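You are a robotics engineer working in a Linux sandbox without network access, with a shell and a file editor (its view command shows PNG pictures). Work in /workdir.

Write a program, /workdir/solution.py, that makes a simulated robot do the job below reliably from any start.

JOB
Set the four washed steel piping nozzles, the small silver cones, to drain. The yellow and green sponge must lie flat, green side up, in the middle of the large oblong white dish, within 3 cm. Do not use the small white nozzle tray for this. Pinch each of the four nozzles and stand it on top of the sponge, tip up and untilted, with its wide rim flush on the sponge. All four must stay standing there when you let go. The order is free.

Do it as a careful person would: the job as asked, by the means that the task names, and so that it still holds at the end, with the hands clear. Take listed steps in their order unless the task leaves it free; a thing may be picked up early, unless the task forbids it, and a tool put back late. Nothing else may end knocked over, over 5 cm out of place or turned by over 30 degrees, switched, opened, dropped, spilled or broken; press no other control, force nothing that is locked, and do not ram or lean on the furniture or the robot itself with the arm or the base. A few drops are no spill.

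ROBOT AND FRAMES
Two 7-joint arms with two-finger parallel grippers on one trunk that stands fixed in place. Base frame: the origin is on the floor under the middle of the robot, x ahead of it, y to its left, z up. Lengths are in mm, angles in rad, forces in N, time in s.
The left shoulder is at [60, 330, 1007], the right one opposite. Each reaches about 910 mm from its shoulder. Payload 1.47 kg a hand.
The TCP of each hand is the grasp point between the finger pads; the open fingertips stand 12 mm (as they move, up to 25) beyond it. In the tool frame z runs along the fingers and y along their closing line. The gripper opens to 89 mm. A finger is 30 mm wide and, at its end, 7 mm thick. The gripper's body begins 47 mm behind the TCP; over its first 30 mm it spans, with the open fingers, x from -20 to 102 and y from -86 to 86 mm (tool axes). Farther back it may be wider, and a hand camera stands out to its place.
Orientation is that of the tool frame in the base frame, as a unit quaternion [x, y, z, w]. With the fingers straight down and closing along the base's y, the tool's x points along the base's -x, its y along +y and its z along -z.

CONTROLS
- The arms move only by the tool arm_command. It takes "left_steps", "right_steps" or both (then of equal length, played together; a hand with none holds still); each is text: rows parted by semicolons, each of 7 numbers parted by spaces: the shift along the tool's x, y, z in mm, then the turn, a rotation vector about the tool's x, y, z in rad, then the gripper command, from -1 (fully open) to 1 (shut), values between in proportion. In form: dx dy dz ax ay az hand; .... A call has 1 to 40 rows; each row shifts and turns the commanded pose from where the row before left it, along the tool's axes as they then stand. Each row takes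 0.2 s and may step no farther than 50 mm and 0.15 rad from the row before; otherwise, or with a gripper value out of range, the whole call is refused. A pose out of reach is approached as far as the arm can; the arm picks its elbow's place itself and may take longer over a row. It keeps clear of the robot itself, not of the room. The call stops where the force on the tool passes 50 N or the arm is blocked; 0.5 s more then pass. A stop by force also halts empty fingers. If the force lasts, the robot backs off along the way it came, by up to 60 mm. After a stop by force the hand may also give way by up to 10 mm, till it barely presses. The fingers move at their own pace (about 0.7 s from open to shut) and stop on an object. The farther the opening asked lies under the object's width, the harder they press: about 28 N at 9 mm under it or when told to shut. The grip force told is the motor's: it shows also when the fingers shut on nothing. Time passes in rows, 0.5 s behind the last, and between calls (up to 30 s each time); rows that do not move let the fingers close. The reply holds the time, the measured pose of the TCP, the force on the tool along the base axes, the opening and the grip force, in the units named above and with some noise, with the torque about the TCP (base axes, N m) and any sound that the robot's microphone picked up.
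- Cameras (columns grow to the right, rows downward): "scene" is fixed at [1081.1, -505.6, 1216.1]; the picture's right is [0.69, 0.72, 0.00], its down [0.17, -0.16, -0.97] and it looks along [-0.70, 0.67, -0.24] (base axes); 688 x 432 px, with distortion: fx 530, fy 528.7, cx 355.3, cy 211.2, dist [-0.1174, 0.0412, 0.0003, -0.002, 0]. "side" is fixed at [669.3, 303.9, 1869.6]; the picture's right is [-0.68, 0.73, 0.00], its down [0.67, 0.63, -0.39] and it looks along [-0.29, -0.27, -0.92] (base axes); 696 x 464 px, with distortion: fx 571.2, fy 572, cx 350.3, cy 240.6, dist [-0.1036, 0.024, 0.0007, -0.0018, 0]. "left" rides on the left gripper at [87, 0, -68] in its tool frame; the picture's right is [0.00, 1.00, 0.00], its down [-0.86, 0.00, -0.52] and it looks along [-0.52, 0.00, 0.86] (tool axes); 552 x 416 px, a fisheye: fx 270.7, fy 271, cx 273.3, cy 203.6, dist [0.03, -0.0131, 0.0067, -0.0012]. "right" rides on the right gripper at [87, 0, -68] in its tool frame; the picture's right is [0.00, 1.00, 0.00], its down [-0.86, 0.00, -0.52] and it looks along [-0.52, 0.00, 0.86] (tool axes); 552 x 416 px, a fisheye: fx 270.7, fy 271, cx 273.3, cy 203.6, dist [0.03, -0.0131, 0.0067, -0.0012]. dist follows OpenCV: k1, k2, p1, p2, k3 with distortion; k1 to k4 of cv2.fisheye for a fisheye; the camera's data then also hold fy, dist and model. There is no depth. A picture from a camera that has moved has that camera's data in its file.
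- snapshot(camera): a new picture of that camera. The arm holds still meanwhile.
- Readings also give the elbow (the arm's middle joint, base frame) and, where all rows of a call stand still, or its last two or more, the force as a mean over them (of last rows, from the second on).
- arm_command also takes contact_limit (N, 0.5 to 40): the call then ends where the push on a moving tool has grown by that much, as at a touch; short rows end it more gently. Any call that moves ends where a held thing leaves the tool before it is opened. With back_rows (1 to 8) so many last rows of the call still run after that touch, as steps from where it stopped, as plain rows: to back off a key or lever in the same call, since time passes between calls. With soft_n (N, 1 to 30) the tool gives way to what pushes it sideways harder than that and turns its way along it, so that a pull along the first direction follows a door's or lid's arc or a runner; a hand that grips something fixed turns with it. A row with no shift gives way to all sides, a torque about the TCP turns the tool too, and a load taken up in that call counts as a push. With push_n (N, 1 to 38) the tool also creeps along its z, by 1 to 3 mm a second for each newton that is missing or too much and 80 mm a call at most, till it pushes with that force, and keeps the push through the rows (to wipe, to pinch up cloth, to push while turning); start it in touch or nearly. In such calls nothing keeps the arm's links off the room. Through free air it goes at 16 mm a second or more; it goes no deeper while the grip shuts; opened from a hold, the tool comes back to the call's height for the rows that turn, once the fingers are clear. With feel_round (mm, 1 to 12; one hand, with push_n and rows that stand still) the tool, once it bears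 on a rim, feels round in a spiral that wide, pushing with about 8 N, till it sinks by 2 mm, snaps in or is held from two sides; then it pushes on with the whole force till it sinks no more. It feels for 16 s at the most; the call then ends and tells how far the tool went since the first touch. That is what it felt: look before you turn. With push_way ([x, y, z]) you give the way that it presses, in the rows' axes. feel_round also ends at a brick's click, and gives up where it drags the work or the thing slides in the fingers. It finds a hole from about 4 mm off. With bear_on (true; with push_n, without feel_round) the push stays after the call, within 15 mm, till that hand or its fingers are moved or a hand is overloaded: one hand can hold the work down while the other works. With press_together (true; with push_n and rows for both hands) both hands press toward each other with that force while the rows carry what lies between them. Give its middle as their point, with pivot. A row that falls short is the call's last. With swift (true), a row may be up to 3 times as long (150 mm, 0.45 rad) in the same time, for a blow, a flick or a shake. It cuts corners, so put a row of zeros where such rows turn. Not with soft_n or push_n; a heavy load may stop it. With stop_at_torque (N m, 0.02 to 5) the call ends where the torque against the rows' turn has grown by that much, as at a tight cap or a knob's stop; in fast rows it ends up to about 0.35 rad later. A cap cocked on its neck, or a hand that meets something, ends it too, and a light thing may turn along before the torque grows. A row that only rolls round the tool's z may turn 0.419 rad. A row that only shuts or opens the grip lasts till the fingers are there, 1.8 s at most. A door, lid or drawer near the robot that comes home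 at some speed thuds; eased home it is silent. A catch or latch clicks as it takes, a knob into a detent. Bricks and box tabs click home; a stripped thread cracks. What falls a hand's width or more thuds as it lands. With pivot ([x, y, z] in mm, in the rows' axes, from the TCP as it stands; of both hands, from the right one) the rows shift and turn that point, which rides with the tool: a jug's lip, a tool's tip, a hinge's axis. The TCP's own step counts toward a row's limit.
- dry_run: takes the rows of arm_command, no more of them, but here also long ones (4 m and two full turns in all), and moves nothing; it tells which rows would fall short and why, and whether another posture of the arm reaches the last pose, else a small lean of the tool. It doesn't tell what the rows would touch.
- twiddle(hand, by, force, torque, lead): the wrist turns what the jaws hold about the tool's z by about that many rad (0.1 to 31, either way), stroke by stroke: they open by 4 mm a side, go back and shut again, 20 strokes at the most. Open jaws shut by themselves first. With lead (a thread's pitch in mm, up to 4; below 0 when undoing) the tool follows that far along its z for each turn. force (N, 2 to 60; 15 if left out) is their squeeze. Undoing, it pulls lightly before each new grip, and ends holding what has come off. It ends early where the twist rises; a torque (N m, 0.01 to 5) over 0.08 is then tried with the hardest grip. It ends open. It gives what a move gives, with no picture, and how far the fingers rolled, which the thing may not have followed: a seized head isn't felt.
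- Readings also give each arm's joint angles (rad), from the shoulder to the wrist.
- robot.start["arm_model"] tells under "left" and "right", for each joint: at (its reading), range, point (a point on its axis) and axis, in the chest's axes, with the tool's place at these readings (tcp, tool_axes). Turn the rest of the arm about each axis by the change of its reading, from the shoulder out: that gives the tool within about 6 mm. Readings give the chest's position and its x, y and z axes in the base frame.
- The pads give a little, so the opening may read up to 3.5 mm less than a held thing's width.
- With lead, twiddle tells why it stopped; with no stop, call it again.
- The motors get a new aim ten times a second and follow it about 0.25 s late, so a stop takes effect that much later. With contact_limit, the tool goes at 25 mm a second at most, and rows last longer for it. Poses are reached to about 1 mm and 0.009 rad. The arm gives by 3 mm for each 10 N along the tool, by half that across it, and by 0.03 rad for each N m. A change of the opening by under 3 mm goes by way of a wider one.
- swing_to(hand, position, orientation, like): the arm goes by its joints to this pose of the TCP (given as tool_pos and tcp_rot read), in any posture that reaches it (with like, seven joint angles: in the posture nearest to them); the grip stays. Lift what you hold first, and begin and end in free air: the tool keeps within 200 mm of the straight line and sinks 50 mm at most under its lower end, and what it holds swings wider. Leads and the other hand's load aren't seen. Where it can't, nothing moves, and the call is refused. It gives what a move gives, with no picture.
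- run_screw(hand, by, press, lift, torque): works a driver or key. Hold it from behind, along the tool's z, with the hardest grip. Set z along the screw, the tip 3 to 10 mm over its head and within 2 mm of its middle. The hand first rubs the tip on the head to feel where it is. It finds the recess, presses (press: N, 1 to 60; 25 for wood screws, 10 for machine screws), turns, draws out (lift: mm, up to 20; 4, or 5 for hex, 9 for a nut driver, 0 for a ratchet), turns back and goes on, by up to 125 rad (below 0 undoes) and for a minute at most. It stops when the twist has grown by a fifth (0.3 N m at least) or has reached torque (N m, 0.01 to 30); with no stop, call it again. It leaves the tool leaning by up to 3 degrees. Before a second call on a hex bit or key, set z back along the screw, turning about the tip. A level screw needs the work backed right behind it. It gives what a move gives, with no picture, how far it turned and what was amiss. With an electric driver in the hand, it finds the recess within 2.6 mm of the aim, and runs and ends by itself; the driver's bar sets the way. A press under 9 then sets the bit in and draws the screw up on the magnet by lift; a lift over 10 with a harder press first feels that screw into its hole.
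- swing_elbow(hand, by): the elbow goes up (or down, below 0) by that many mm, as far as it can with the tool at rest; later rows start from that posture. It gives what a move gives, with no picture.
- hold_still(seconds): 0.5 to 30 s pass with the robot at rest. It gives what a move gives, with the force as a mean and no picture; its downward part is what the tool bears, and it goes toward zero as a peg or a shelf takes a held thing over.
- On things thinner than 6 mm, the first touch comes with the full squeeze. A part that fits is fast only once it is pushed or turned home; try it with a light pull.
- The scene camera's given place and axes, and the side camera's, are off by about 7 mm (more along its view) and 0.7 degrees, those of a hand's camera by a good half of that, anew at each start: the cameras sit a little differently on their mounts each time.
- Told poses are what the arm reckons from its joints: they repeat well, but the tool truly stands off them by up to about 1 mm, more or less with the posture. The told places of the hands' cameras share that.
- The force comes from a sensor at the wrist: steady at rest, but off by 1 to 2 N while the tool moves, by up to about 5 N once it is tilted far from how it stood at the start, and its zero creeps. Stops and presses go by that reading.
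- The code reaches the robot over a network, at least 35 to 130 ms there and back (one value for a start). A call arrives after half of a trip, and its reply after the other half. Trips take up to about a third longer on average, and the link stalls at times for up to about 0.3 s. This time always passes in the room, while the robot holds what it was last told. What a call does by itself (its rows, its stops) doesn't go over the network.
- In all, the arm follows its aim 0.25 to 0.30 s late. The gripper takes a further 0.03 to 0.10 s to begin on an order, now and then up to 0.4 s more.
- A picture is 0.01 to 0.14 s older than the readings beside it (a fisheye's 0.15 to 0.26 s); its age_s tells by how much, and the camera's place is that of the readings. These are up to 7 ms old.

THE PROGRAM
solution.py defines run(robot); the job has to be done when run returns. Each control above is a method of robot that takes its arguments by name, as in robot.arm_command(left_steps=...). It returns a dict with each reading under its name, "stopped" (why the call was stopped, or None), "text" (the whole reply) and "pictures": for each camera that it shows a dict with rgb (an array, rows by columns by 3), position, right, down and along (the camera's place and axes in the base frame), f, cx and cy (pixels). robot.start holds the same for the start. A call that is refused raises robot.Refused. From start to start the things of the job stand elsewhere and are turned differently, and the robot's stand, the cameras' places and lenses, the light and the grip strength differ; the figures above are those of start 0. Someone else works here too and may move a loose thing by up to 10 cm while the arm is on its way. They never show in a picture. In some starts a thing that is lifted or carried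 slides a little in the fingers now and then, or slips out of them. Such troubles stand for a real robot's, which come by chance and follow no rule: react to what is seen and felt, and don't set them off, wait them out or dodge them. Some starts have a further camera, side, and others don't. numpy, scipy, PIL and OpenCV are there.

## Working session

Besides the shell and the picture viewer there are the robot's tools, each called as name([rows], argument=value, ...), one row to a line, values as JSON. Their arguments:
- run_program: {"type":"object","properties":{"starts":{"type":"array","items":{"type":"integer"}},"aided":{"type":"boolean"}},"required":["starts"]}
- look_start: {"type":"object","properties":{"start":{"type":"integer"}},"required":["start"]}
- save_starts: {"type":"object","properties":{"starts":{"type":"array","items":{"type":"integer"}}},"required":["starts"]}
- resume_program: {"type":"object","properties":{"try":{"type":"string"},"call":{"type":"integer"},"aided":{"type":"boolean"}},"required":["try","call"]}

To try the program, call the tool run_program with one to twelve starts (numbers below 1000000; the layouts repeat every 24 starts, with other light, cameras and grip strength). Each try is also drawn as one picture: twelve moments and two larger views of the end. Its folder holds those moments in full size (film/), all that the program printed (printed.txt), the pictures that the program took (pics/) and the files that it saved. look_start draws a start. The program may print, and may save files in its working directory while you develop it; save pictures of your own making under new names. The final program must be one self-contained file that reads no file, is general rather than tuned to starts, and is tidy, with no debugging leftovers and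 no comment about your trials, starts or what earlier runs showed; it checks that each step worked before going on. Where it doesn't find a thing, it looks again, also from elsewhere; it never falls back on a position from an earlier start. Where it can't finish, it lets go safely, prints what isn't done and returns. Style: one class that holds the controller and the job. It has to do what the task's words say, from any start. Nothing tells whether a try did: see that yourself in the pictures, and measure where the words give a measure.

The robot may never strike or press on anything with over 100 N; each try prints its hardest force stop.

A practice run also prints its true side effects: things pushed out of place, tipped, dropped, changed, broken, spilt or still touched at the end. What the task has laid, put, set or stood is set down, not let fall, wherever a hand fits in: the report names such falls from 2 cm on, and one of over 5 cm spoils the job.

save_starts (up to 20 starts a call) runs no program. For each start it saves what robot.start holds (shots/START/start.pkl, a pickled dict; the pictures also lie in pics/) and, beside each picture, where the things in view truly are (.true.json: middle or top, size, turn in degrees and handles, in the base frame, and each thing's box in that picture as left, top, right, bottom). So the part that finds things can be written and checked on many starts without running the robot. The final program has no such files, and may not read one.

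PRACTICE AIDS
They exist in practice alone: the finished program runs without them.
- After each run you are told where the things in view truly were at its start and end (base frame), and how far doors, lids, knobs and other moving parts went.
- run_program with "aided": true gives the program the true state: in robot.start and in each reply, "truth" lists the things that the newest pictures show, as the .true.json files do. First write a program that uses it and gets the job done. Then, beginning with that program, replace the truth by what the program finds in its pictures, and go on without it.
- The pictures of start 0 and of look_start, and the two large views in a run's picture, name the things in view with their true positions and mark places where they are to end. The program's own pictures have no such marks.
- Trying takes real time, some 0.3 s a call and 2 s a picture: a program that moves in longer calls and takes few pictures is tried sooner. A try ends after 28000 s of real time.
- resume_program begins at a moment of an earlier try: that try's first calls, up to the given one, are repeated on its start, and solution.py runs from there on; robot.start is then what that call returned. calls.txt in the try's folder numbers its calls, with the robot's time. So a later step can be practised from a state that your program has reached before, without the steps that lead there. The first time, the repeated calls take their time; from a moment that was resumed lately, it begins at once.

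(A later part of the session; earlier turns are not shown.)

```bash
cd /workdir && sed -n 800,1244p solution.py
```

```text
    def camera(self):
        """The hand camera's place in the tool's frame."""
        start = self.robot.start
        axes = Rotation.from_quat(start[f"{self.hand}_tcp_rot"]).as_matrix()
        return np.subtract(start["pictures"][self.hand]["position"],
                           start[f"{self.hand}_tool_pos"]) @ axes

    def look(self, point, height):
        """A view from so high over the point, or from as near to there as the arm gets."""
        self.untwist()
        heading = bearing(point - shoulder(self.hand))
        leans = np.arange(30 if apart(point, shoulder(self.hand)) > 500 else 15, 56, 5) * DEG
        poses = (pose_with(self.camera(), point + UP * height - short * unit(heading), heading, lean)
                 for short in range(0, 1000, 10) for lean in leans)
        poses = (lifted_clear(pose, hand_shape(OPEN), self.things(), 12) for pose in poses)
        self.fly(next(pose for pose in poses if reaches(self.hand, pose)), opening=OPEN, rest=2)
        return self.view()

    def survey(self):
        """Look over the whole counter; the first time, that also calibrates the hand's camera."""
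        side, views = SIDE[self.hand], []
        for x, y, z, heading, lean in SURVEY:
            pose = pose_with(self.camera(), (x, y * side, z), heading * DEG * side, lean * DEG)
            self.move(pose, opening=OPEN, rest=2)
            views.append(self.view())
        if self.hand not in self.mounts:
            calibration = calibrate(views)
            if calibration is None:
                raise RuntimeError("the counter cannot be made out")
            self.mounts[self.hand], self.counter = calibration
        for box in (self.dish, self.tray, self.sponge):
            self.notice(box, views)

    def notice(self, box, views):
        """Bring the box's place up to date if the views show it; tells whether they do."""
        others = [self.dish] if box is self.tray and self.dish.top is not None else []
        found = find_box(views, box, self.counter + box.size.height, others)
        if found is None:
            return False
        in_dish = box is self.sponge and self.dish.top is not None and outside(self.dish, found.top) < 0
        box.top = at_height(found.top, self.counter + box.size.height + WALL * in_dish)
        box.yaw += wrap(found.yaw - box.yaw, np.pi)
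        return True

    def locate(self, box):
        """See the box from straight above, surveying the counter if it is not where it was."""
        for _ in range(3):
            before = box.top
            if not self.notice(box, [self.look(box.top, 210)]):
                self.survey()
            elif apart(box.top, before) < 25:
                return
        raise RuntimeError(f"the {box.size.name} is not to be seen")

    def nozzles_on(self, box):
        """Look down on both halves of the sponge or the tray for the nozzles that are there."""
        for _ in range(3):
            before = box.top
            halves = to_world(box, np.array([(1, 0), (-1, 0)]) * box.size.length * 0.22)
            tips = NOZZLE_HEIGHT if box is self.sponge else NOZZLE_HEIGHT + WALL - box.size.height
            views = [self.look(half, tips + 140) for half in halves]
            if not self.notice(box, views):
                self.locate(box)
            elif apart(box.top, before) < 8:
                seen = nozzles_seen(views, self.things()[:3], at_height(box.top, self.counter), 80)
                return [nozzle for nozzle in seen if outside(box, nozzle.middle) < 0]
        raise RuntimeError(f"the {box.size.name} does not stay put")

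    def strays_near(self, place, reach):
        """Look from four sides for nozzles not yet known, in the dish or on the counter."""
        place = at_height(place, self.counter)
        views = [self.look(place + (20 + reach / 6) * unit(self.dish.yaw + turn), SEARCH_HEIGHT)
                 for turn in TURNS[3::6]]
        return [nozzle for nozzle in nozzles_seen(views, self.things()[:3], place, reach)
                if min(outside(box, nozzle.middle) for box in (self.sponge, self.tray)) > 0
                and all(apart(nozzle.middle, known.middle) > 15 for known in self.strays)]

    def count_nozzles(self):
        """See what is left in the tray and search for the rest, beginning where one was last seen."""
        before, self.in_tray = self.in_tray, self.nozzles_on(self.tray)
        gone = [old for old in before if all(apart(old.middle, new.middle) > 10 for new in self.in_tray)]
        last = [nozzle.middle for nozzle in gone + self.strays] + [self.let_go_at]
        places = [*to_world(self.dish, [(-43, 0), (43, 0)]), *np.linspace(self.tray.top, self.dish.top, 4)[1:3],
                  *(box.top + 130 * unit(box.yaw + turn) for box in (self.tray, self.dish) for turn in TURNS[::4]),
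                  self.sponge_home]
        self.strays = []
        for place in last + sorted(places, key=lambda place: apart(place, last[0])):
            credible = sum(self.doubt(nozzle) < 3 or (nozzle.fallen and nozzle.score > 0.5) for nozzle in self.strays)
            if len(self.on_sponge + self.in_tray) + credible >= len(SPOTS):
                break
            for guess in self.strays_near(place, 125):
                self.strays += [nozzle for nozzle in self.strays_near(guess.middle, 50)
                                if apart(nozzle.middle, guess.middle) < 15 and abs(nozzle.axis @ guess.axis) > 0.85]

    def beside_sponge(self, nozzle):
        return outside(self.dish, nozzle.middle) < 0 < outside(self.sponge, nozzle.middle)

    def attempts_at(self, nozzle):
        return sum(apart(place, nozzle.middle) < 8 for place in self.attempts)

    def doubt(self, nozzle):
        """The vain attempts at a nozzle, less those that are usual in the gap beside the sponge."""
        return max(0, self.attempts_at(nozzle) - 5 * self.beside_sponge(nozzle))

    # ---- planning

    def arm_fits(self, pose, things):
        """Whether the arm reaches over the pose, and its thick links keep off the counter and the things."""
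        if not reaches(self.hand, raised(pose, max(15, self.counter + 85 - pose[2]))):
            return False
        links = np.vstack([carried(np.outer((-130, -190, -250), UP), pose), wrist(self.hand, pose)])
        return links[-1, 2] > self.counter + 78 and clearance(things, links) > 60

    def stance(self, grip, foot, headings, leans, things, loaded):
        """The cost and the pose of the roomiest easy way to have the grip's foot at a place."""
        poses = [pose_with(grip.offset, foot, heading, lean) for heading, lean in product(headings, leans)]
        poses = [pose for pose in poses if self.arm_fits(pose, things)]
        if not poses:
            return np.inf, None
        shape = np.vstack([hand_shape(grip.open), *(grip.load if loaded else [])])
        rooms = clearance(things, np.array([carried(shape, pose) for pose in poses]))
        costs = [0.6 * max(0, 7 - room) ** 2 + 2.5 * twist(self.hand, pose) ** 2
                 + 0.6 * (pose[4] - grip.lean) / DEG if room > 0.5 else np.inf
                 for pose, room in zip(poses, rooms)]
        return min(costs), poses[np.argmin(costs)]

    def stance_on_counter(self, grip, headings, lean, things):
        """The same for a bare place on the counter, between the dish, the tray and the sponge's home."""
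        corners = [at_height(point, self.counter) for point in (self.sponge_home, self.dish.top, self.tray.top)]
        best = np.inf, None
        for shares in (shares for shares in product(range(11), repeat=3) if sum(shares) == 10):
            place = np.average(corners, axis=0, weights=shares)
            if clearance(things, place[None]) > 45 and outside(self.dish, place) > 0:
                cost, pose = self.stance(grip, place, headings, [lean], things, True)
                cost += np.std(shares) + max(0, apart(place, shoulder(self.hand)) - 590) / 20
                best = min(best, (cost, pose), key=lambda plan: plan[0])
        return best

    def choose_grip(self, grips, taking, placing):
        """Of grips with their costs, the best for both ends of a transfer, and its taking pose."""
        best = np.inf, None, None
        for cost, grip in sorted(grips, key=lambda pair: pair[0]):
            if cost < best[0]:
                taking_cost, pose = taking(grip)
                if cost + taking_cost < best[0]:
                    best = min(best, (cost + taking_cost + placing(grip)[0], grip, pose),
                               key=lambda plan: plan[0])
        self.balked = self.hand if best[1] is None else None
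        if self.balked:
            raise RuntimeError(f"the {self.hand} hand has no room or reach for a grip")
        return best[1:]

    def route(self, goal, things):
        """Poses that take the load to just over the goal, as low as is clear of the things."""
        start, goal = self.unwound(self.pose()), self.unwound(goal)
        sag = 10 * UP @ tool_axes(start)
        shape = np.vstack([hand_shape(self.grip.open), self.grip.load - sag])
        low = self.counter + DISH.height + 16
        bends = [np.r_[unit(angle), 0, 0] for angle in np.arange(0, 360, 45) * DEG]
        routes = []
        for via in (goal, *(goal + 45 * bend for bend in bends),
                    *((start + goal) / 2 + 80 * bend for bend in bends)):
            way = np.vstack([np.linspace(start, via, int(apart(start, via) / 15 + 5 * abs(via - start)[3]) + 2),
                             np.linspace(via, goal, int(apart(via, goal) / 14) + 1)[1:]])
            way = [raised(pose, low - carried(self.grip.offset, pose)[2]) for pose in way]
            way = np.array([lifted_clear(pose, shape, things, 5) for pose in way])
            way[:, 2] = ndimage.maximum_filter1d(way[:, 2], 3)
            routes.append(way)

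        def drawback(way):
            loads = np.array([carried(self.grip.load, pose) for pose in way])
            heights = loads[:, 0, 2] - self.counter
            grazing = np.clip(25 - clearance([thing for thing in things if hasattr(thing, "axis")], loads), 0, 25)
            return sum(not reaches(self.hand, pose) for pose in way), np.sum((heights + grazing) ** 3)
        return min(routes, key=drawback)

    # ---- handling

    def take(self, thing, grip, pose):
        above = lifted_clear(raised(pose, 40), hand_shape(grip.open), self.things(), 8)
        self.fly(above, opening=grip.open, speed=120)
        self.untwist()
        self.fly(above, speed=120, rest=1)
        if self.command(pose, speed=25, contact_limit=3):
            self.command(raised(self.pose(), 1))
        short = (self.pose() - pose)[:3]
        if np.linalg.norm(short) > 8:
            raise RuntimeError("the fingers did not get down beside the thing")
        self.command(opening=grip.shut, rest=2)
        self.grip, grip.taken_at, grip.width = grip, pose, self.reading("opening")
        self.check_hold()
        if short[2] > 2:
            self.load_hangs_lower(short[2])
        for nozzles in (self.on_sponge, self.in_tray, self.strays):
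            nozzles[:] = [nozzle for nozzle in nozzles if nozzle is not thing]

    def load_hangs_lower(self, by):
        shift = by * UP @ self.axes()
        self.grip.offset, self.grip.load = self.grip.offset - shift, self.grip.load - shift

    def allow_for_slide(self):
        """A cone that slides down lets the fingers close, which tells how far it went; returns whether it did."""
        closed = self.grip.width - self.reading("opening")
        if closed > 1:
            self.grip.width -= closed
            self.load_hangs_lower(closed / (2 * NOZZLE_TAPER))
        return closed > 1

    def carry(self, thing, placing):
        """Take the load to just over its place; returns the pose for setting it down there."""
        for _ in range(4):
            goal = placing(self.grip)[1]
            if goal is None:
                break
            level = pose_with(self.grip.offset, carried(self.grip.offset, goal), goal[3],
                              min(goal[4], self.grip.lean + SPARE_LEAN))
            way = self.route(level, self.things(but=thing))
            stopped = self.command(*way, speed=80, rest=2)
            self.check_hold()
            if not self.allow_for_slide() and not stopped and np.linalg.norm((self.pose() - way[-1])[:3]) < 5:
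                return goal
        raise RuntimeError("the load cannot be brought to its place")

    def lower(self, pose, touch):
        """Go down to the pose or to a touch of this force; tells whether there was one."""
        return (self.command(raised(pose, 4), speed=12, contact_limit=3)
                or self.command(pose, speed=7, contact_limit=touch))

    def let_go(self):
        """Open the fingers and draw them off the load."""
        self.command(opening=self.grip.open, rest=2)
        pose = self.pose()
        self.grip, self.let_go_at = None, carried(self.grip.offset, pose)
        self.move(raised(pose, 20) - np.r_[25 * tool_axes(pose)[:, 2], 0, 0], speed=60)

    def recover(self):
        """Put back what is still held and get the fingers clear of everything."""
        if self.grip:
            home = self.grip.taken_at
            z = max(self.pose()[2], home[2] + 45) + 30
            self.rise(z, 80)
            self.command(raised(home, z - home[2]), speed=80)
            self.command(raised(self.pose(), home[2] - 8 - self.pose()[2]), speed=12, contact_limit=2)
            self.command(opening=self.grip.open, rest=2)
            self.grip = None
        if self.counter and self.pose()[2] < self.counter + 110:
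            self.command(opening=max(self.opening, 28), rest=2)
            self.rise(self.counter + 115, 60)

    # ---- the steps

    def move_sponge(self, places, turns):
        """Lay the sponge at the first of the places where it fits; places and turns are in the dish's axes."""
        sponge, dish = self.sponge, self.dish
        before = sponge.top
        if not self.notice(sponge, [self.look(sponge.top, 140)]) or apart(sponge.top, before) > 25:
            raise RuntimeError("the sponge is no longer where it was")
        others = [dish, self.tray, *self.in_tray, *self.strays]

        def taking(grip):
            return self.stance(grip, sponge.top - UP * SPONGE.height, sponge.yaw + TURNS[::12],
                               [grip.lean], others + self.on_sponge, False)

        def placing(grip):
            plans = (self.stance(grip, at_height(to_world(dish, place), self.counter + WALL),
                                 dish.yaw + turns, [grip.lean], others, True) for place in places)
            return next((plan for plan in plans if plan[0] < np.inf), (np.inf, None))

        grips = [(0.3 * lean + over, sponge_grip(lean * DEG, over))
                 for lean in range(15, 56, 5) for over in (6, 22)]
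        self.take(sponge, *self.choose_grip(grips, taking, placing))
        self.on_sponge = []
        for _ in range(3):
            before, goal = dish.top, self.carry(sponge, placing)
            if not self.notice(dish, [self.view()]) or apart(dish.top, before) < 6:
                break
        sponge.top, sponge.yaw = carried(self.grip.offset, goal) + UP * SPONGE.height, goal[3]
        self.lower(raised(goal, -6), 1.5)
        self.let_go()

    def lay_sponge(self):
        """Lay the sponge in the middle of the dish, a little nearer if that is a long reach."""
        self.count_nozzles()
        away = self.dish.top - shoulder(self.hand)
        nearer = np.clip((np.hypot(*away[:2]) - 700) / 3, 0, 15) * unit(bearing(away))
        self.move_sponge([np.clip(to_local(self.dish, self.dish.top - nearer), (-15, -9), (15, 9))], TURNS)

    def make_room(self, nozzle):
        """Move the sponge away from a nozzle that is stuck beside it, as far as the job allows."""
        def gap(place):
            return outside(self.sponge, nozzle.middle + self.sponge.top - place)

        places = [self.dish.top + (OFF_MIDDLE - 6) * unit(turn) for turn in TURNS]
        places = sorted((place for place in places if gap(place) > gap(self.sponge.top) + 6), key=gap)[::-1]
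        self.move_sponge([to_local(self.dish, place) for place in places],
                         self.sponge.yaw - self.dish.yaw + TURNS[::12])

    def settled(self, nozzle):
        return apart(to_world(self.sponge, SPOTS), nozzle.base).min() < 7 and self.flush(nozzle)

    def flush(self, nozzle):
        return not nozzle.fallen and outside(self.sponge, nozzle.base) < -NOZZLE_RADIUS

    def check_sponge(self):
        if not sponge_stays(self.view(), self.sponge, self.on_sponge):
            raise RuntimeError("the sponge is no longer where it was")

    def stand_nozzle(self, nozzle):
        seen = dark_tips(self.look(nozzle.base, NOZZLE_HEIGHT + 140), nozzle.base[2])
        seen = [tip for tip in seen if apart(tip.base, nozzle.base) < 5]
        if seen:
            nozzle.base = seen[0].base
        elif nozzle.base[2] > self.counter:
            raise RuntimeError("the nozzle is no longer where it was")
        others = self.things(but=nozzle)

        def taking(grip):
            return self.stance(grip, nozzle.base, self.tray.yaw + TURNS, [grip.lean], others, False)

        def placing(grip):
            onward = sum(unit(bearing(self.sponge.top - origin))
                         for origin in (shoulder(self.hand), self.tray.top))
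            spots = [spot for spot in to_world(self.sponge, SPOTS)
                     if all(apart(spot, other.base) > 25 for other in self.on_sponge if other is not nozzle)]
            if not spots:
                return np.inf, None
            return self.stance(grip, max(spots, key=lambda spot: spot @ onward), self.sponge.yaw + TURNS,
                               grip.lean + np.linspace(0, SPARE_LEAN, 4), others, False)

        grips = [(lean + 0.2 * abs(shift) + 0.8 * over, nozzle_grip(lean * DEG, shift, over))
                 for lean in range(6, 50, 4) for shift in (0, 4, -4) for over in (5, 9, 19)]
        self.take(nozzle, *self.choose_grip(grips, taking, placing))
        goal = self.carry(nozzle, placing)
        self.check_sponge()
        self.lower(raised(goal, 0.8 + NOZZLE_RADIUS * np.sin(goal[4] - self.grip.lean)), 0.8)
        self.check_sponge()
        self.let_go()

    def right_nozzle(self, nozzle):
        """Stand a fallen nozzle up on the counter or, if it lies badly for that, lay it there."""
        others, yaw = self.things(but=nozzle), bearing(nozzle.axis)
        sideways = bearing(self.sponge_home - shoulder(self.hand)) + np.array([-105, -80, 80, 105]) * DEG

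        def taking(grip):
            return self.stance(grip, at_height(nozzle.base, nozzle.middle[2]), [yaw - grip.turn],
                               [grip.lean], others, False)

        def placing(grip):
            if grip.lean < 0:
                return self.stance_on_counter(grip, TURNS[:13] - np.pi / 2, 73 * DEG, others)
            return self.stance_on_counter(grip, sideways - grip.turn, grip.lean, others)

        righting = [(-play, fallen_grip(0, -9 * DEG, -11, play)) for play in (18, 10)]
        shifting = [(320 + lean - 60 * grip.cover + 300 / play + 30 * (turn % 180 > 0), grip)
                    for (turn, shift), lean, play in product(HOLDS, range(0, 41, 10), (18, 10, 6))
                    for grip in [fallen_grip(turn * DEG, lean * DEG, shift, play)] if grip]
        self.take(nozzle, *self.choose_grip(righting + shifting, taking, placing))
        grip, goal = self.grip, self.carry(nozzle, placing)
        over = carried(grip.offset, self.pose())
        self.move(*(pose_with(grip.offset, over, goal[3], lean)
                    for lean in np.linspace(self.pose()[4], goal[4], 8)[1:]), rest=2)
        self.lower(raised(goal, self.counter + 1.5 - carried(hand_shape(grip.shut), goal)[:, 2].min()), 0.8)
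        self.let_go()

    def roll_clear(self, nozzle):
        """Roll a fallen nozzle toward open floor by stroking its rim with the shut fingers."""
        others, crest = self.things(but=nozzle), max(cone_points(nozzle), key=lambda point: point[2])
        rims = np.array([rolled(nozzle, angle * DEG).base for angle in (-11, 11)])
        rooms = clearance(others, rims[:, None])
        if rooms.max() < NOZZLE_RADIUS:
            raise RuntimeError("the nozzle has no room to roll")
        way = 2 * (rims[rooms.argmax()] - nozzle.base)

        def resting(place):
            return lambda touch: self.stance(touch, place, [touch.heading], [touch.lean], others, False)

        touches = [(lean + abs(shift), fingertip_touch(heading, lean * DEG, shift))
                   for heading, lean, shift in product(bearing(nozzle.axis) + TURNS, range(0, 41, 10), (0, -9, 9))]
        pose = self.choose_grip(touches, resting(crest), resting(crest + way))[1]
        self.fly(lifted_clear(raised(pose, 30), hand_shape(0), others, 8), opening=0, speed=120, rest=2)
        self.move(raised(pose, 6), speed=25, contact_limit=3)
        if not self.command(raised(pose, -4), speed=3, contact_limit=1):
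            raise RuntimeError("no nozzle is under the fingers")
        pressed = raised(self.pose(), -0.5)
        self.move(pressed, pressed + np.r_[way, 0, 0], speed=25, contact_limit=10)
        self.move(raised(self.pose(), 40), speed=60)

    def handle_a_nozzle(self):
        """Take on the most promising nozzle: one in the others' way first, a fallen one last."""
        self.count_nozzles()
        waiting = ([nozzle for nozzle in self.on_sponge if not self.settled(nozzle)] + self.strays
                   + sorted(self.in_tray, key=lambda nozzle: apart(nozzle.base, shoulder(self.hand))))
        self.vain_searches = 0 if waiting else self.vain_searches + 1
        if not waiting:
            raise RuntimeError("no further nozzle is to be seen")
        nozzle = min(waiting, key=lambda n: self.doubt(n) + 1.5 * (n.fallen and outside(self.tray, n.middle) < 0))
        pinch = self.right_nozzle if nozzle.fallen else self.stand_nozzle
        steps = [pinch, pinch, self.make_room, pinch] if self.beside_sponge(nozzle) else [pinch, pinch]
        if nozzle.fallen:
            steps.append(self.roll_clear)
        step = steps[self.attempts_at(nozzle) % len(steps)]
        self.attempts.append(nozzle.middle)
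        step(nozzle)

    def undone(self):
        """What the last look showed to be missing."""
        if self.dish.top is None or self.sponge.top is None or apart(self.sponge.top, self.dish.top) > OFF_MIDDLE:
            return "the sponge does not lie in the middle of the dish, and no nozzle drains there"
        missing = len(SPOTS) - sum(map(self.flush, self.on_sponge))
        return f"{missing} of the nozzles do not stand on the sponge" if missing > 0 else None

    def inspect(self):
        """Find the things if need be, choose the hand, and see how far the job has got."""
        if any(box.top is None for box in self.things()[:3]):
            self.park()
            self.hand = "left" if self.hand == "right" else "right"
            self.survey()
            for box in self.things()[:3]:
                if box.top is None:
                    raise RuntimeError(f"the {box.size.name} is not to be seen")
            self.sponge_home, self.let_go_at = self.sponge.top, self.tray.top
        self.use(self.best_hand())
        self.locate(self.dish)
        seen = self.nozzles_on(self.sponge)
        self.on_sponge = seen if outside(self.dish, self.sponge.top) < -SPONGE.width / 2 else []

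    def run(self):
        for rounds_left in range(ROUNDS, -1, -1):
            try:
                self.inspect()
                if not self.undone() or not rounds_left or self.vain_searches == SEARCHES:
                    break
                if apart(self.sponge.top, self.dish.top) > OFF_MIDDLE:
                    self.lay_sponge()
                else:
                    self.handle_a_nozzle()
            except (RuntimeError, self.robot.Refused) as trouble:
                print(f"Looking again, as {trouble}.")
                self.recover()
        self.park()
        print(f"Not done: {self.undone()}." if self.undone() else "The four nozzles drain on the sponge.")


def run(robot):
    Job(robot).run()
```

```bash
cd /workdir && (python3 -m pyflakes solution.py 2>&1 | head); awk '{ if (length($0)>m) m=length($0) } END {print "longest line", m}' solution.py; python3 - <<'E'
import ast,re,collections
src=open('solution.py').read()
t=ast.parse(src)
names=[n.name for n in ast.walk(t) if isinstance(n,(ast.FunctionDef,ast.ClassDef))]
names+=[x.id for n in t.body if isinstance(n,ast.Assign) for x in n.targets if isinstance(x,ast.Name)]
names+=[a.asname or a.name for n in t.body if isinstance(n,(ast.Import,ast.ImportFrom)) for a in n.names]
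print("used once:",[n for n in set(names) if len(re.findall(r'\b'+n+r'\b',src))<2])
attrs=collections.Counter(re.findall(r'self\.(\w+)',src))
print("attrs once:",[a for a,c in attrs.items() if c<2 and 'def '+a not in src])
print(re.findall(r'open\(|truth|pickle|imwrite|\.save|start \d|trial',src))
E
```

```text
python3.13: No module named pyflakes
longest line 118
used once: ['__init__']
attrs once: []
[]
```

run_program(starts=[212,213,214,215,216,217,218,219,220,221,222,223])

```text
start 212: the program ran to its end; ended at 228 s after 131 calls; force stops 0; side effects: none; picture: runs/037_start212/film.png
truly, at the start (base frame, mm): sponge middle [458.0, 28.0, 926.0]; coaster tray top [808.0, 6.0, 916.0], turned -59.0 degrees; star nozzle middle [663.0, -79.0, 931.0], turned 135.0 degrees; round nozzle middle [642.0, -58.0, 931.0], turned 135.0 degrees; leaf nozzle middle [621.0, -37.0, 931.0], turned 135.0 degrees; fluted nozzle middle [600.0, -16.0, 931.0], turned 135.0 degrees; nozzle tray middle [631.0, -47.0, 920.0], turned 135.0 degrees
truly, at the end (base frame, mm): sponge middle [795.0, 12.0, 932.0]; coaster tray top [808.0, 6.0, 916.0], turned -59.0 degrees; star nozzle middle [768.0, 12.0, 964.0], turned 167.0 degrees; round nozzle middle [796.0, 27.0, 964.0], turned 120.0 degrees; leaf nozzle middle [798.0, -5.0, 965.0], turned 151.0 degrees; fluted nozzle middle [828.0, 11.0, 965.0], turned 151.0 degrees
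truly, parts that move: top kitchen unit drawer slides from 0 (shut) to 475 (open) mm: 0 at the start, 0 to 0 on the way, 0 at the end; tap spout turns from 0 (shut) to 60 (open) degrees: 0 at the start, 0 to 0 on the way, 0 at the end; second kitchen unit drawer slides from 0 (shut) to 475 (open) mm: 0 at the start, 0 to 0 on the way, 0 at the end; tap lever turns from 0 (shut) to 40 (open) degrees: -0 at the start, -0 to -0 on the way, -0 at the end
The four nozzles drain on the sponge.

start 213: the program ran to its end; ended at 251 s after 142 calls; force stops 0; side effects: none; picture: runs/037_start213/film.png
truly, at the start (base frame, mm): sponge middle [529.0, 143.0, 926.0]; coaster tray top [733.0, -72.0, 914.0], turned 138.0 degrees; star nozzle middle [641.0, -173.0, 931.0], turned 135.0 degrees; round nozzle middle [619.0, -151.0, 931.0], turned 135.0 degrees; leaf nozzle middle [598.0, -130.0, 931.0], turned 135.0 degrees; fluted nozzle middle [577.0, -109.0, 931.0], turned 135.0 degrees; nozzle tray middle [609.0, -141.0, 920.0], turned 135.0 degrees
truly, at the end (base frame, mm): sponge middle [727.0, -74.0, 930.0]; coaster tray top [733.0, -72.0, 914.0], turned 138.0 degrees; star nozzle middle [718.0, -105.0, 963.0], turned -102.0 degrees; round nozzle middle [710.0, -73.0, 963.0], turned -177.0 degrees; leaf nozzle middle [744.0, -79.0, 963.0], turned -131.0 degrees; fluted nozzle middle [734.0, -46.0, 963.0], turned -163.0 degrees
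truly, parts that move: top kitchen unit drawer slides from 0 (shut) to 475 (open) mm: 0 at the start, 0 to 0 on the way, 0 at the end; second kitchen unit drawer slides from 0 (shut) to 475 (open) mm: 0 at the start, 0 to 0 on the way, 0 at the end
The four nozzles drain on the sponge.

start 214: the program ran to its end; ended at 246 s after 133 calls; force stops 0; side effects: none; picture: runs/037_start214/film.png
truly, at the start (base frame, mm): sponge middle [381.0, 28.0, 926.0]; coaster tray top [605.0, 272.0, 914.0], turned -148.0 degrees; star nozzle middle [523.0, -84.0, 931.0], turned 135.0 degrees; round nozzle middle [501.0, -63.0, 931.0], turned 135.0 degrees; leaf nozzle middle [480.0, -42.0, 931.0], turned 135.0 degrees; fluted nozzle middle [459.0, -21.0, 931.0], turned 135.0 degrees; nozzle tray middle [491.0, -52.0, 920.0], turned 135.0 degrees; white dish middle [605.0, 272.0, 920.0], turned -148.0 degrees; top kitchen unit drawer middle [577.0, 26.0, 788.0], slid to 0.0 (shut 0.0, open 475.0); tumbler middle [751.0, 180.0, 956.0], turned 135.0 degrees
truly, at the end (base frame, mm): sponge middle [604.0, 272.0, 930.0]; coaster tray top [605.0, 272.0, 914.0], turned -148.0 degrees; star nozzle middle [575.0, 267.0, 963.0], turned -164.0 degrees; round nozzle middle [609.0, 258.0, 963.0], turned -103.0 degrees; leaf nozzle middle [598.0, 289.0, 963.0], turned -179.0 degrees; fluted nozzle middle [633.0, 279.0, 963.0], turned -178.0 degrees
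truly, parts that move: top kitchen unit drawer slides from 0 (shut) to 475 (open) mm: 0 at the start, 0 to 0 on the way, 0 at the end; second kitchen unit drawer slides from 0 (shut) to 475 (open) mm: 0 at the start, 0 to 0 on the way, 0 at the end
The four nozzles drain on the sponge.

start 215: the program ran to its end; ended at 244 s after 133 calls; force stops 0; side effects: none; picture: runs/037_start215/film.png
truly, at the start (base frame, mm): sponge middle [315.0, 8.0, 926.0]; coaster tray top [655.0, 272.0, 914.0], turned 41.0 degrees; star nozzle middle [631.0, -112.0, 931.0], turned 135.0 degrees; round nozzle middle [610.0, -91.0, 931.0], turned 135.0 degrees; leaf nozzle middle [588.0, -69.0, 931.0], turned 135.0 degrees; fluted nozzle middle [567.0, -48.0, 931.0], turned 135.0 degrees; nozzle tray middle [599.0, -80.0, 920.0], turned 135.0 degrees; white dish middle [655.0, 272.0, 920.0], turned 41.0 degrees; top kitchen unit drawer middle [577.0, 26.0, 788.0], slid to 0.0 (shut 0.0, open 475.0)
truly, at the end (base frame, mm): sponge middle [657.0, 273.0, 930.0]; coaster tray top [655.0, 272.0, 914.0], turned 41.0 degrees; star nozzle middle [630.0, 263.0, 963.0], turned -168.0 degrees; round nozzle middle [666.0, 260.0, 963.0], turned 146.0 degrees; leaf nozzle middle [650.0, 288.0, 963.0], turned 176.0 degrees; fluted nozzle middle [687.0, 287.0, 963.0], turned 176.0 degrees
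truly, parts that move: top kitchen unit drawer slides from 0 (shut) to 475 (open) mm: 0 at the start, 0 to 0 on the way, 0 at the end; second kitchen unit drawer slides from 0 (shut) to 475 (open) mm: 0 at the start, 0 to 0 on the way, 0 at the end
The four nozzles drain on the sponge.

start 216: the program ran to its end; ended at 237 s after 132 calls; force stops 0; side effects: none; picture: runs/037_start216/film.png
truly, at the start (base frame, mm): sponge middle [447.0, 255.0, 926.0]; coaster tray top [702.0, 11.0, 914.0], turned 131.0 degrees; star nozzle middle [556.0, -116.0, 931.0], turned 135.0 degrees; round nozzle middle [535.0, -95.0, 931.0], turned 135.0 degrees; leaf nozzle middle [513.0, -74.0, 931.0], turned 135.0 degrees; fluted nozzle middle [492.0, -52.0, 931.0], turned 135.0 degrees; nozzle tray middle [524.0, -84.0, 920.0], turned 135.0 degrees; top kitchen unit drawer middle [577.0, 96.0, 788.0], slid to 0.0 (shut 0.0, open 475.0); white dish middle [702.0, 11.0, 920.0], turned 131.0 degrees
truly, at the end (base frame, mm): sponge middle [697.0, 9.0, 930.0]; coaster tray top [702.0, 11.0, 914.0], turned 131.0 degrees; star nozzle middle [666.0, 11.0, 963.0], turned 176.0 degrees; round nozzle middle [696.0, -8.0, 963.0], turned 116.0 degrees; leaf nozzle middle [696.0, 23.0, 963.0], turned 160.0 degrees; fluted nozzle middle [728.0, 4.0, 963.0], turned 161.0 degrees
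truly, parts that move: top kitchen unit drawer slides from 0 (shut) to 475 (open) mm: 0 at the start, 0 to 0 on the way, 0 at the end; second kitchen unit drawer slides from 0 (shut) to 475 (open) mm: 0 at the start, 0 to 0 on the way, 0 at the end; tap spout turns from 0 (shut) to 60 (open) degrees: 0 at the start, 0 to 0 on the way, 0 at the end
The four nozzles drain on the sponge.

start 217: the program ran to its end; ended at 260 s after 146 calls; force stops 0; side effects: none; picture: runs/037_start217/film.png
truly, at the start (base frame, mm): sponge middle [511.0, -23.0, 926.0]; coaster tray top [701.0, 98.0, 914.0], turned 94.0 degrees; star nozzle middle [735.0, -226.0, 931.0], turned 135.0 degrees; round nozzle middle [714.0, -205.0, 931.0], turned 135.0 degrees; leaf nozzle middle [693.0, -184.0, 931.0], turned 135.0 degrees; fluted nozzle middle [672.0, -163.0, 931.0], turned 135.0 degrees; white dish middle [701.0, 98.0, 920.0], turned 94.0 degrees; nozzle tray middle [704.0, -194.0, 920.0], turned 135.0 degrees
truly, at the end (base frame, mm): sponge middle [694.0, 89.0, 930.0]; coaster tray top [701.0, 98.0, 914.0], turned 94.0 degrees; star nozzle middle [669.0, 73.0, 963.0], turned -147.0 degrees; round nozzle middle [704.0, 76.0, 963.0], turned 180.0 degrees; leaf nozzle middle [685.0, 101.0, 963.0], turned -161.0 degrees; fluted nozzle middle [719.0, 103.0, 963.0], turned -147.0 degrees
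truly, parts that move: top kitchen unit drawer slides from 0 (shut) to 475 (open) mm: 0 at the start, 0 to 0 on the way, 0 at the end; second kitchen unit drawer slides from 0 (shut) to 475 (open) mm: 0 at the start, 0 to 0 on the way, 0 at the end
The four nozzles drain on the sponge.

start 218: the program ran to its end; ended at 275 s after 144 calls; force stops 0; side effects: none; picture: runs/037_start218/film.png
truly, at the start (base frame, mm): sponge middle [505.0, -132.0, 926.0]; coaster tray top [574.0, 181.0, 914.0], turned -147.0 degrees; star nozzle middle [713.0, -100.0, 931.0], turned 135.0 degrees; round nozzle middle [692.0, -79.0, 931.0], turned 135.0 degrees; leaf nozzle middle [670.0, -58.0, 931.0], turned 135.0 degrees; fluted nozzle middle [649.0, -37.0, 931.0], turned 135.0 degrees; white dish middle [574.0, 181.0, 920.0], turned -147.0 degrees; nozzle tray middle [681.0, -69.0, 920.0], turned 135.0 degrees
truly, at the end (base frame, mm): sponge middle [567.0, 175.0, 930.0]; coaster tray top [574.0, 181.0, 914.0], turned -147.0 degrees; star nozzle middle [559.0, 144.0, 963.0], turned -103.0 degrees; round nozzle middle [551.0, 176.0, 963.0], turned -178.0 degrees; leaf nozzle middle [582.0, 172.0, 963.0], turned -147.0 degrees; fluted nozzle middle [580.0, 209.0, 963.0], turned -135.0 degrees
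truly, parts that move: top kitchen unit drawer slides from 0 (shut) to 475 (open) mm: 0 at the start, 0 to 0 on the way, 0 at the end
The four nozzles drain on the sponge.

start 219: the program ran to its end; ended at 299 s after 162 calls; force stops 0; side effects: none; picture: runs/037_start219/film.png
truly, at the start (base frame, mm): sponge middle [530.0, -71.0, 926.0]; coaster tray top [653.0, 116.0, 914.0], turned 68.0 degrees; star nozzle middle [561.0, -252.0, 931.0], turned 135.0 degrees; round nozzle middle [540.0, -231.0, 931.0], turned 135.0 degrees; leaf nozzle middle [519.0, -209.0, 931.0], turned 135.0 degrees; fluted nozzle middle [498.0, -188.0, 931.0], turned 135.0 degrees; nozzle tray middle [530.0, -220.0, 920.0], turned 135.0 degrees; white dish middle [653.0, 116.0, 920.0], turned 68.0 degrees
truly, at the end (base frame, mm): sponge middle [642.0, 107.0, 930.0]; coaster tray top [653.0, 116.0, 914.0], turned 68.0 degrees; star nozzle middle [630.0, 79.0, 963.0], turned -126.0 degrees; round nozzle middle [627.0, 111.0, 963.0], turned 143.0 degrees; leaf nozzle middle [657.0, 102.0, 963.0], turned -142.0 degrees; fluted nozzle middle [655.0, 134.0, 963.0], turned -141.0 degrees
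truly, parts that move: top kitchen unit drawer slides from 0 (shut) to 475 (open) mm: 0 at the start, 0 to 0 on the way, 0 at the end
Looking again, as nothing is between the fingers.
The four nozzles drain on the sponge.

start 220: the program ran to its end; ended at 228 s after 133 calls; force stops 0; side effects: none; picture: runs/037_start220/film.png
truly, at the start (base frame, mm): sponge middle [373.0, -2.0, 926.0]; coaster tray top [598.0, 134.0, 914.0], turned 131.0 degrees; star nozzle middle [559.0, -50.0, 931.0], turned 135.0 degrees; round nozzle middle [538.0, -29.0, 931.0], turned 135.0 degrees; leaf nozzle middle [517.0, -8.0, 931.0], turned 135.0 degrees; fluted nozzle middle [496.0, 13.0, 931.0], turned 135.0 degrees; white dish middle [598.0, 134.0, 920.0], turned 131.0 degrees; nozzle tray middle [528.0, -18.0, 920.0], turned 135.0 degrees; top kitchen unit drawer middle [577.0, 96.0, 788.0], slid to 0.0 (shut 0.0, open 475.0)
truly, at the end (base frame, mm): sponge middle [599.0, 134.0, 930.0]; coaster tray top [598.0, 134.0, 914.0], turned 131.0 degrees; star nozzle middle [568.0, 131.0, 963.0], turned -169.0 degrees; round nozzle middle [603.0, 120.0, 963.0], turned -108.0 degrees; leaf nozzle middle [594.0, 150.0, 963.0], turned 161.0 degrees; fluted nozzle middle [630.0, 140.0, 963.0], turned 162.0 degrees
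truly, parts that move: top kitchen unit drawer slides from 0 (shut) to 475 (open) mm: 0 at the start, 0 to 0 on the way, 0 at the end; second kitchen unit drawer slides from 0 (shut) to 475 (open) mm: 0 at the start, 0 to 0 on the way, 0 at the end
The four nozzles drain on the sponge.

start 221: the program ran to its end; ended at 252 s after 133 calls; force stops 0; side effects: none; picture: runs/037_start221/film.png
truly, at the start (base frame, mm): sponge middle [327.0, 33.0, 926.0]; coaster tray top [649.0, 239.0, 914.0], turned 15.0 degrees; star nozzle middle [624.0, -118.0, 931.0], turned 135.0 degrees; round nozzle middle [603.0, -97.0, 931.0], turned 135.0 degrees; leaf nozzle middle [582.0, -76.0, 931.0], turned 135.0 degrees; fluted nozzle middle [561.0, -54.0, 931.0], turned 135.0 degrees; nozzle tray middle [593.0, -86.0, 920.0], turned 135.0 degrees; white dish middle [649.0, 239.0, 920.0], turned 15.0 degrees
truly, at the end (base frame, mm): sponge middle [649.0, 239.0, 930.0]; coaster tray top [649.0, 239.0, 914.0], turned 15.0 degrees; star nozzle middle [620.0, 233.0, 963.0], turned -164.0 degrees; round nozzle middle [654.0, 226.0, 963.0], turned -104.0 degrees; leaf nozzle middle [643.0, 255.0, 963.0], turned 167.0 degrees; fluted nozzle middle [678.0, 246.0, 963.0], turned 165.0 degrees
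truly, parts that move: top kitchen unit drawer slides from 0 (shut) to 475 (open) mm: 0 at the start, 0 to 0 on the way, 0 at the end; second kitchen unit drawer slides from 0 (shut) to 475 (open) mm: 0 at the start, 0 to 0 on the way, 0 at the end
The four nozzles drain on the sponge.

start 222: the program ran to its end; ended at 244 s after 133 calls; force stops 0; side effects: none; picture: runs/037_start222/film.png
truly, at the start (base frame, mm): sponge middle [554.0, -54.0, 926.0]; coaster tray top [787.0, 193.0, 914.0], turned -128.0 degrees; star nozzle middle [689.0, -180.0, 931.0], turned 135.0 degrees; round nozzle middle [668.0, -158.0, 931.0], turned 135.0 degrees; leaf nozzle middle [646.0, -137.0, 931.0], turned 135.0 degrees; fluted nozzle middle [625.0, -116.0, 931.0], turned 135.0 degrees; nozzle tray middle [657.0, -148.0, 920.0], turned 135.0 degrees
truly, at the end (base frame, mm): sponge middle [773.0, 196.0, 930.0]; coaster tray top [787.0, 193.0, 914.0], turned -128.0 degrees; star nozzle middle [743.0, 200.0, 963.0], turned 174.0 degrees; round nozzle middle [771.0, 181.0, 963.0], turned -143.0 degrees; leaf nozzle middle [773.0, 211.0, 963.0], turned 174.0 degrees; fluted nozzle middle [804.0, 188.0, 963.0], turned 173.0 degrees
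truly, parts that move: top kitchen unit drawer slides from 0 (shut) to 475 (open) mm: 0 at the start, 0 to 0 on the way, 0 at the end; second kitchen unit drawer slides from 0 (shut) to 475 (open) mm: 0 at the start, 0 to 0 on the way, 0 at the end
The four nozzles drain on the sponge.

start 223: the program ran to its end; ended at 248 s after 133 calls; force stops 0; side effects: none; picture: runs/037_start223/film.png
truly, at the start (base frame, mm): sponge middle [464.0, 130.0, 926.0]; coaster tray top [644.0, 200.0, 914.0], turned 40.0 degrees; star nozzle middle [608.0, -134.0, 931.0], turned 135.0 degrees; round nozzle middle [587.0, -113.0, 931.0], turned 135.0 degrees; leaf nozzle middle [566.0, -92.0, 931.0], turned 135.0 degrees; fluted nozzle middle [544.0, -71.0, 931.0], turned 135.0 degrees; nozzle tray middle [576.0, -103.0, 920.0], turned 135.0 degrees; white dish middle [644.0, 200.0, 920.0], turned 40.0 degrees
truly, at the end (base frame, mm): sponge middle [643.0, 199.0, 930.0]; coaster tray top [644.0, 200.0, 914.0], turned 40.0 degrees; star nozzle middle [613.0, 197.0, 963.0], turned -170.0 degrees; round nozzle middle [645.0, 184.0, 963.0], turned -110.0 degrees; leaf nozzle middle [638.0, 215.0, 963.0], turned 175.0 degrees; fluted nozzle middle [673.0, 203.0, 963.0], turned 175.0 degrees
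truly, parts that move: top kitchen unit drawer slides from 0 (shut) to 475 (open) mm: 0 at the start, 0 to 0 on the way, 0 at the end; second kitchen unit drawer slides from 0 (shut) to 475 (open) mm: 0 at the start, 0 to 0 on the way, 0 at the end
The four nozzles drain on the sponge.
```

```bash
cd /workdir && ls runs/037_start222 runs/037_start222/film && ls runs/037_start222/pics | tail -6 && cat runs/037_start222/pics/$(ls runs/037_start222/pics | grep json | tail -1) | head -c 900; cmp solution.py good_036.py && echo same
```

```text
runs/037_start222:
calls.txt
film
film.png
pics
printed.txt
solution.py

runs/037_start222/film:
00_0s.png
01_20s.png
02_41s.png
03_65s.png
04_75s.png
05_97s.png
06_111s.png
07_143s.png
08_160s.png
09_192s.png
10_216s.png
11_244s.png
154_left.json
154_left.png
156_left.json
156_left.png
158_left.json
158_left.png
{"position": [753.8, 207.0, 1119.1], "right": [-0.1745, -0.9847, 0.0042], "down": [-0.9844, 0.1746, 0.0217], "along": [-0.0221, -0.0003, -0.9998], "f": 270.7, "cx": 273.3, "cy": 203.6, "fy": 271.0, "dist": [0.03, -0.0131, 0.0067, -0.0012], "model": "fisheye", "age_s": 0.203}same
```

```bash
cd /workdir && python3 - <<'E'
import glob,cv2,numpy as np
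tiles=[]
for d in sorted(glob.glob('runs/03[67]_start*')):
    p=sorted(glob.glob(d+'/pics/*.png'))[-1]
    im=cv2.imread(p)
    c=im[203-100:203+100,273-100:273+100]
    c=cv2.resize(c,(300,300),interpolation=cv2.INTER_CUBIC)
    cv2.putText(c,d[-3:],(4,20),0,0.7,(0,0,255),2)
    tiles.append(c)
cv2.imwrite('/tmp/final24.png',np.vstack([np.hstack(tiles[i:i+6]) for i in range(0,24,6)]))
E
grep -c "nothing is between" runs/03[67]_*/printed.txt | grep -v ":0"; grep -il "thud" runs/03[67]_*/calls.txt; head -5 runs/036_start210/calls.txt | cut -c1-200
```

```text
runs/036_start200/printed.txt:1
runs/036_start205/printed.txt:4
runs/036_start207/printed.txt:1
runs/036_start210/printed.txt:2
runs/036_start211/printed.txt:2
runs/037_start219/printed.txt:1
1 3.4 s arm_command
2 6.4 s arm_command
3 6.5 s snapshot
4 9.7 s arm_command
5 9.8 s snapshot
```

View /tmp/final24.png

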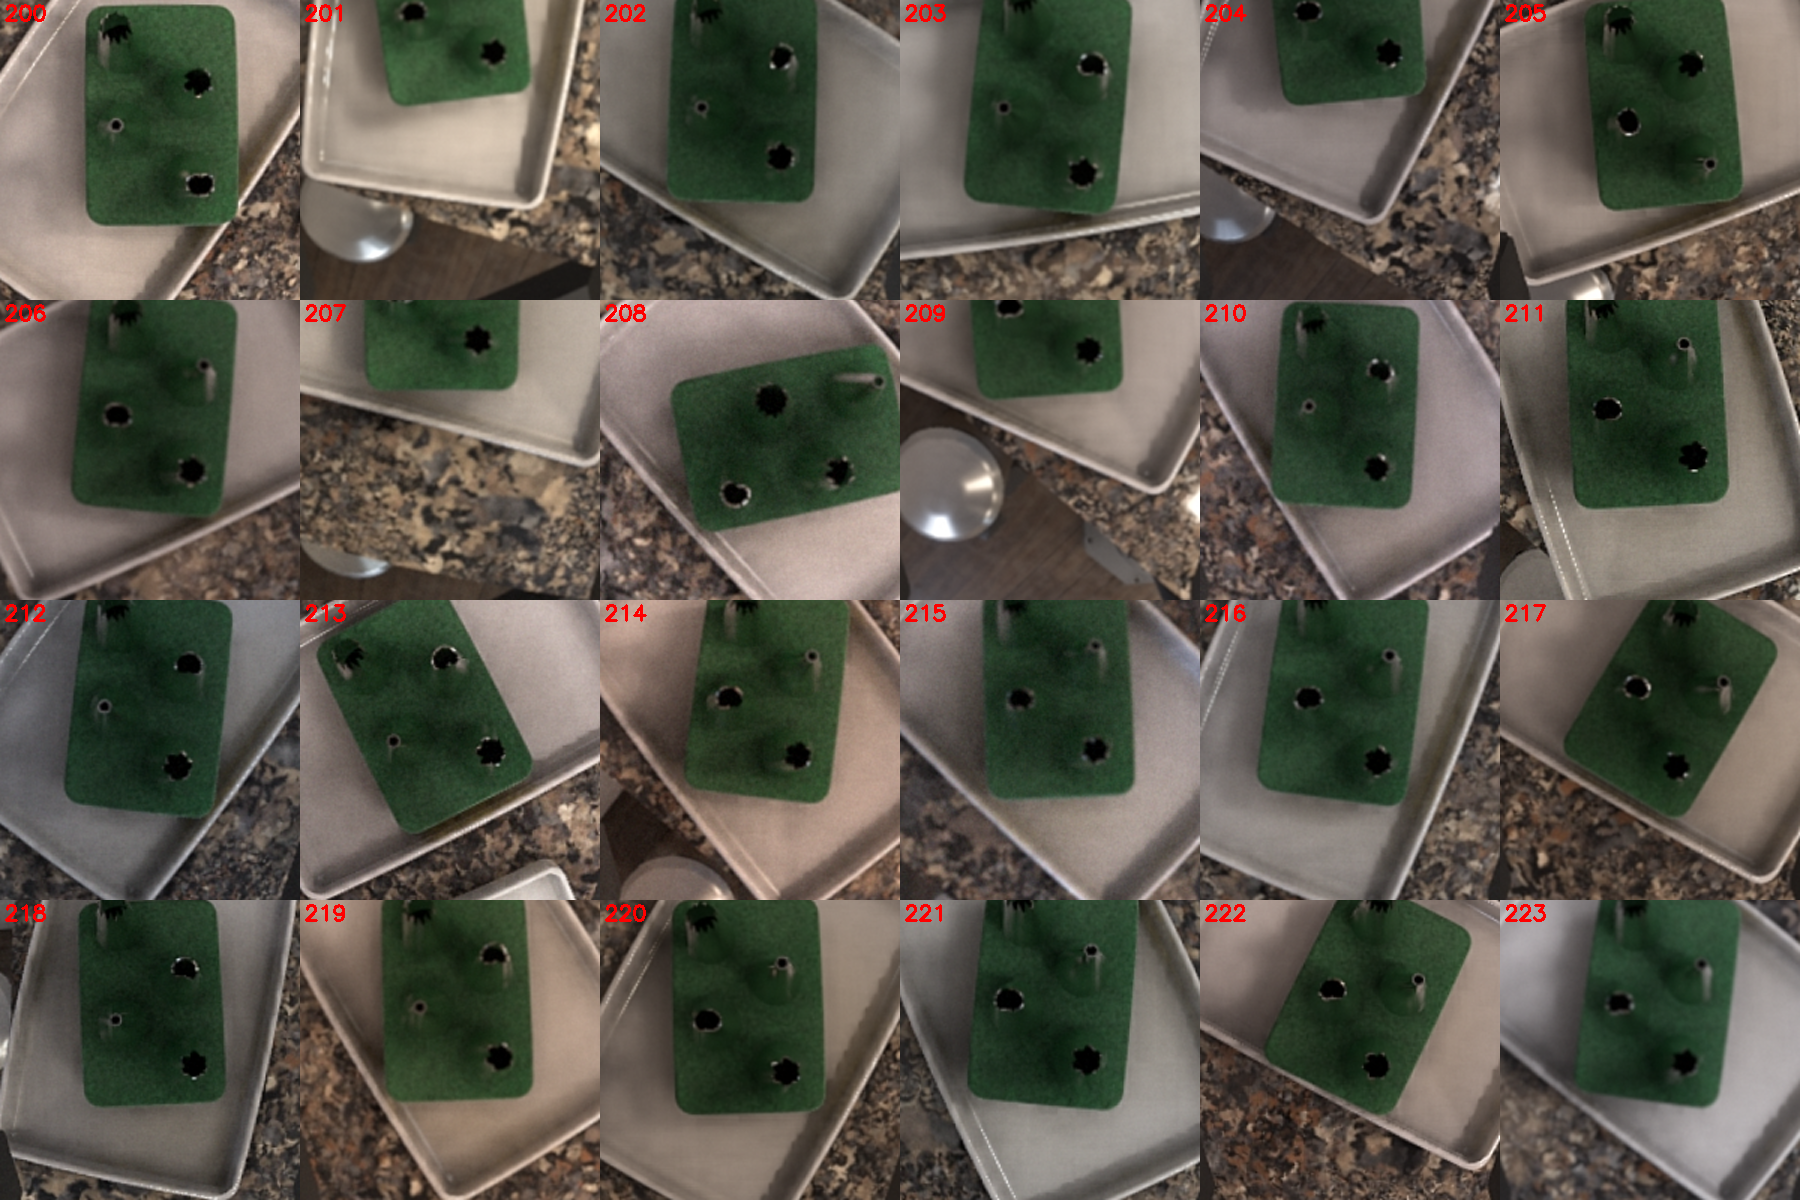

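```bash
cd /workdir && python3 - <<'E'
import glob,cv2,numpy as np
tiles=[]
for d in sorted(glob.glob('runs/03[67]_start*')):
    im=cv2.imread(sorted(glob.glob(d+'/film/*.png'))[-1])
    b,g,r=np.log(cv2.GaussianBlur(im.astype(np.float32),(0,0),1)+8).transpose(2,0,1)
    m=(np.minimum(g-r,g-b)>0.18).astype(np.float32)
    y,x=np.unravel_index(cv2.GaussianBlur(m,(0,0),12).argmax(),m.shape)
    im=cv2.copyMakeBorder(im,60,60,60,60,cv2.BORDER_CONSTANT)
    c=cv2.resize(im[y+60-50:y+60+50,x+60-50:x+60+50],(300,300),interpolation=cv2.INTER_CUBIC)
    cv2.putText(c,d[-3:],(4,20),0,0.7,(0,0,255),2)
    tiles.append(c)
cv2.imwrite('/tmp/side24.png',np.vstack([np.hstack(tiles[i:i+6]) for i in range(0,24,6)]))
E
cmp solution.py runs/037_start223/solution.py && echo "solution.py is the file that ran"
```

```text
solution.py is the file that ran
```

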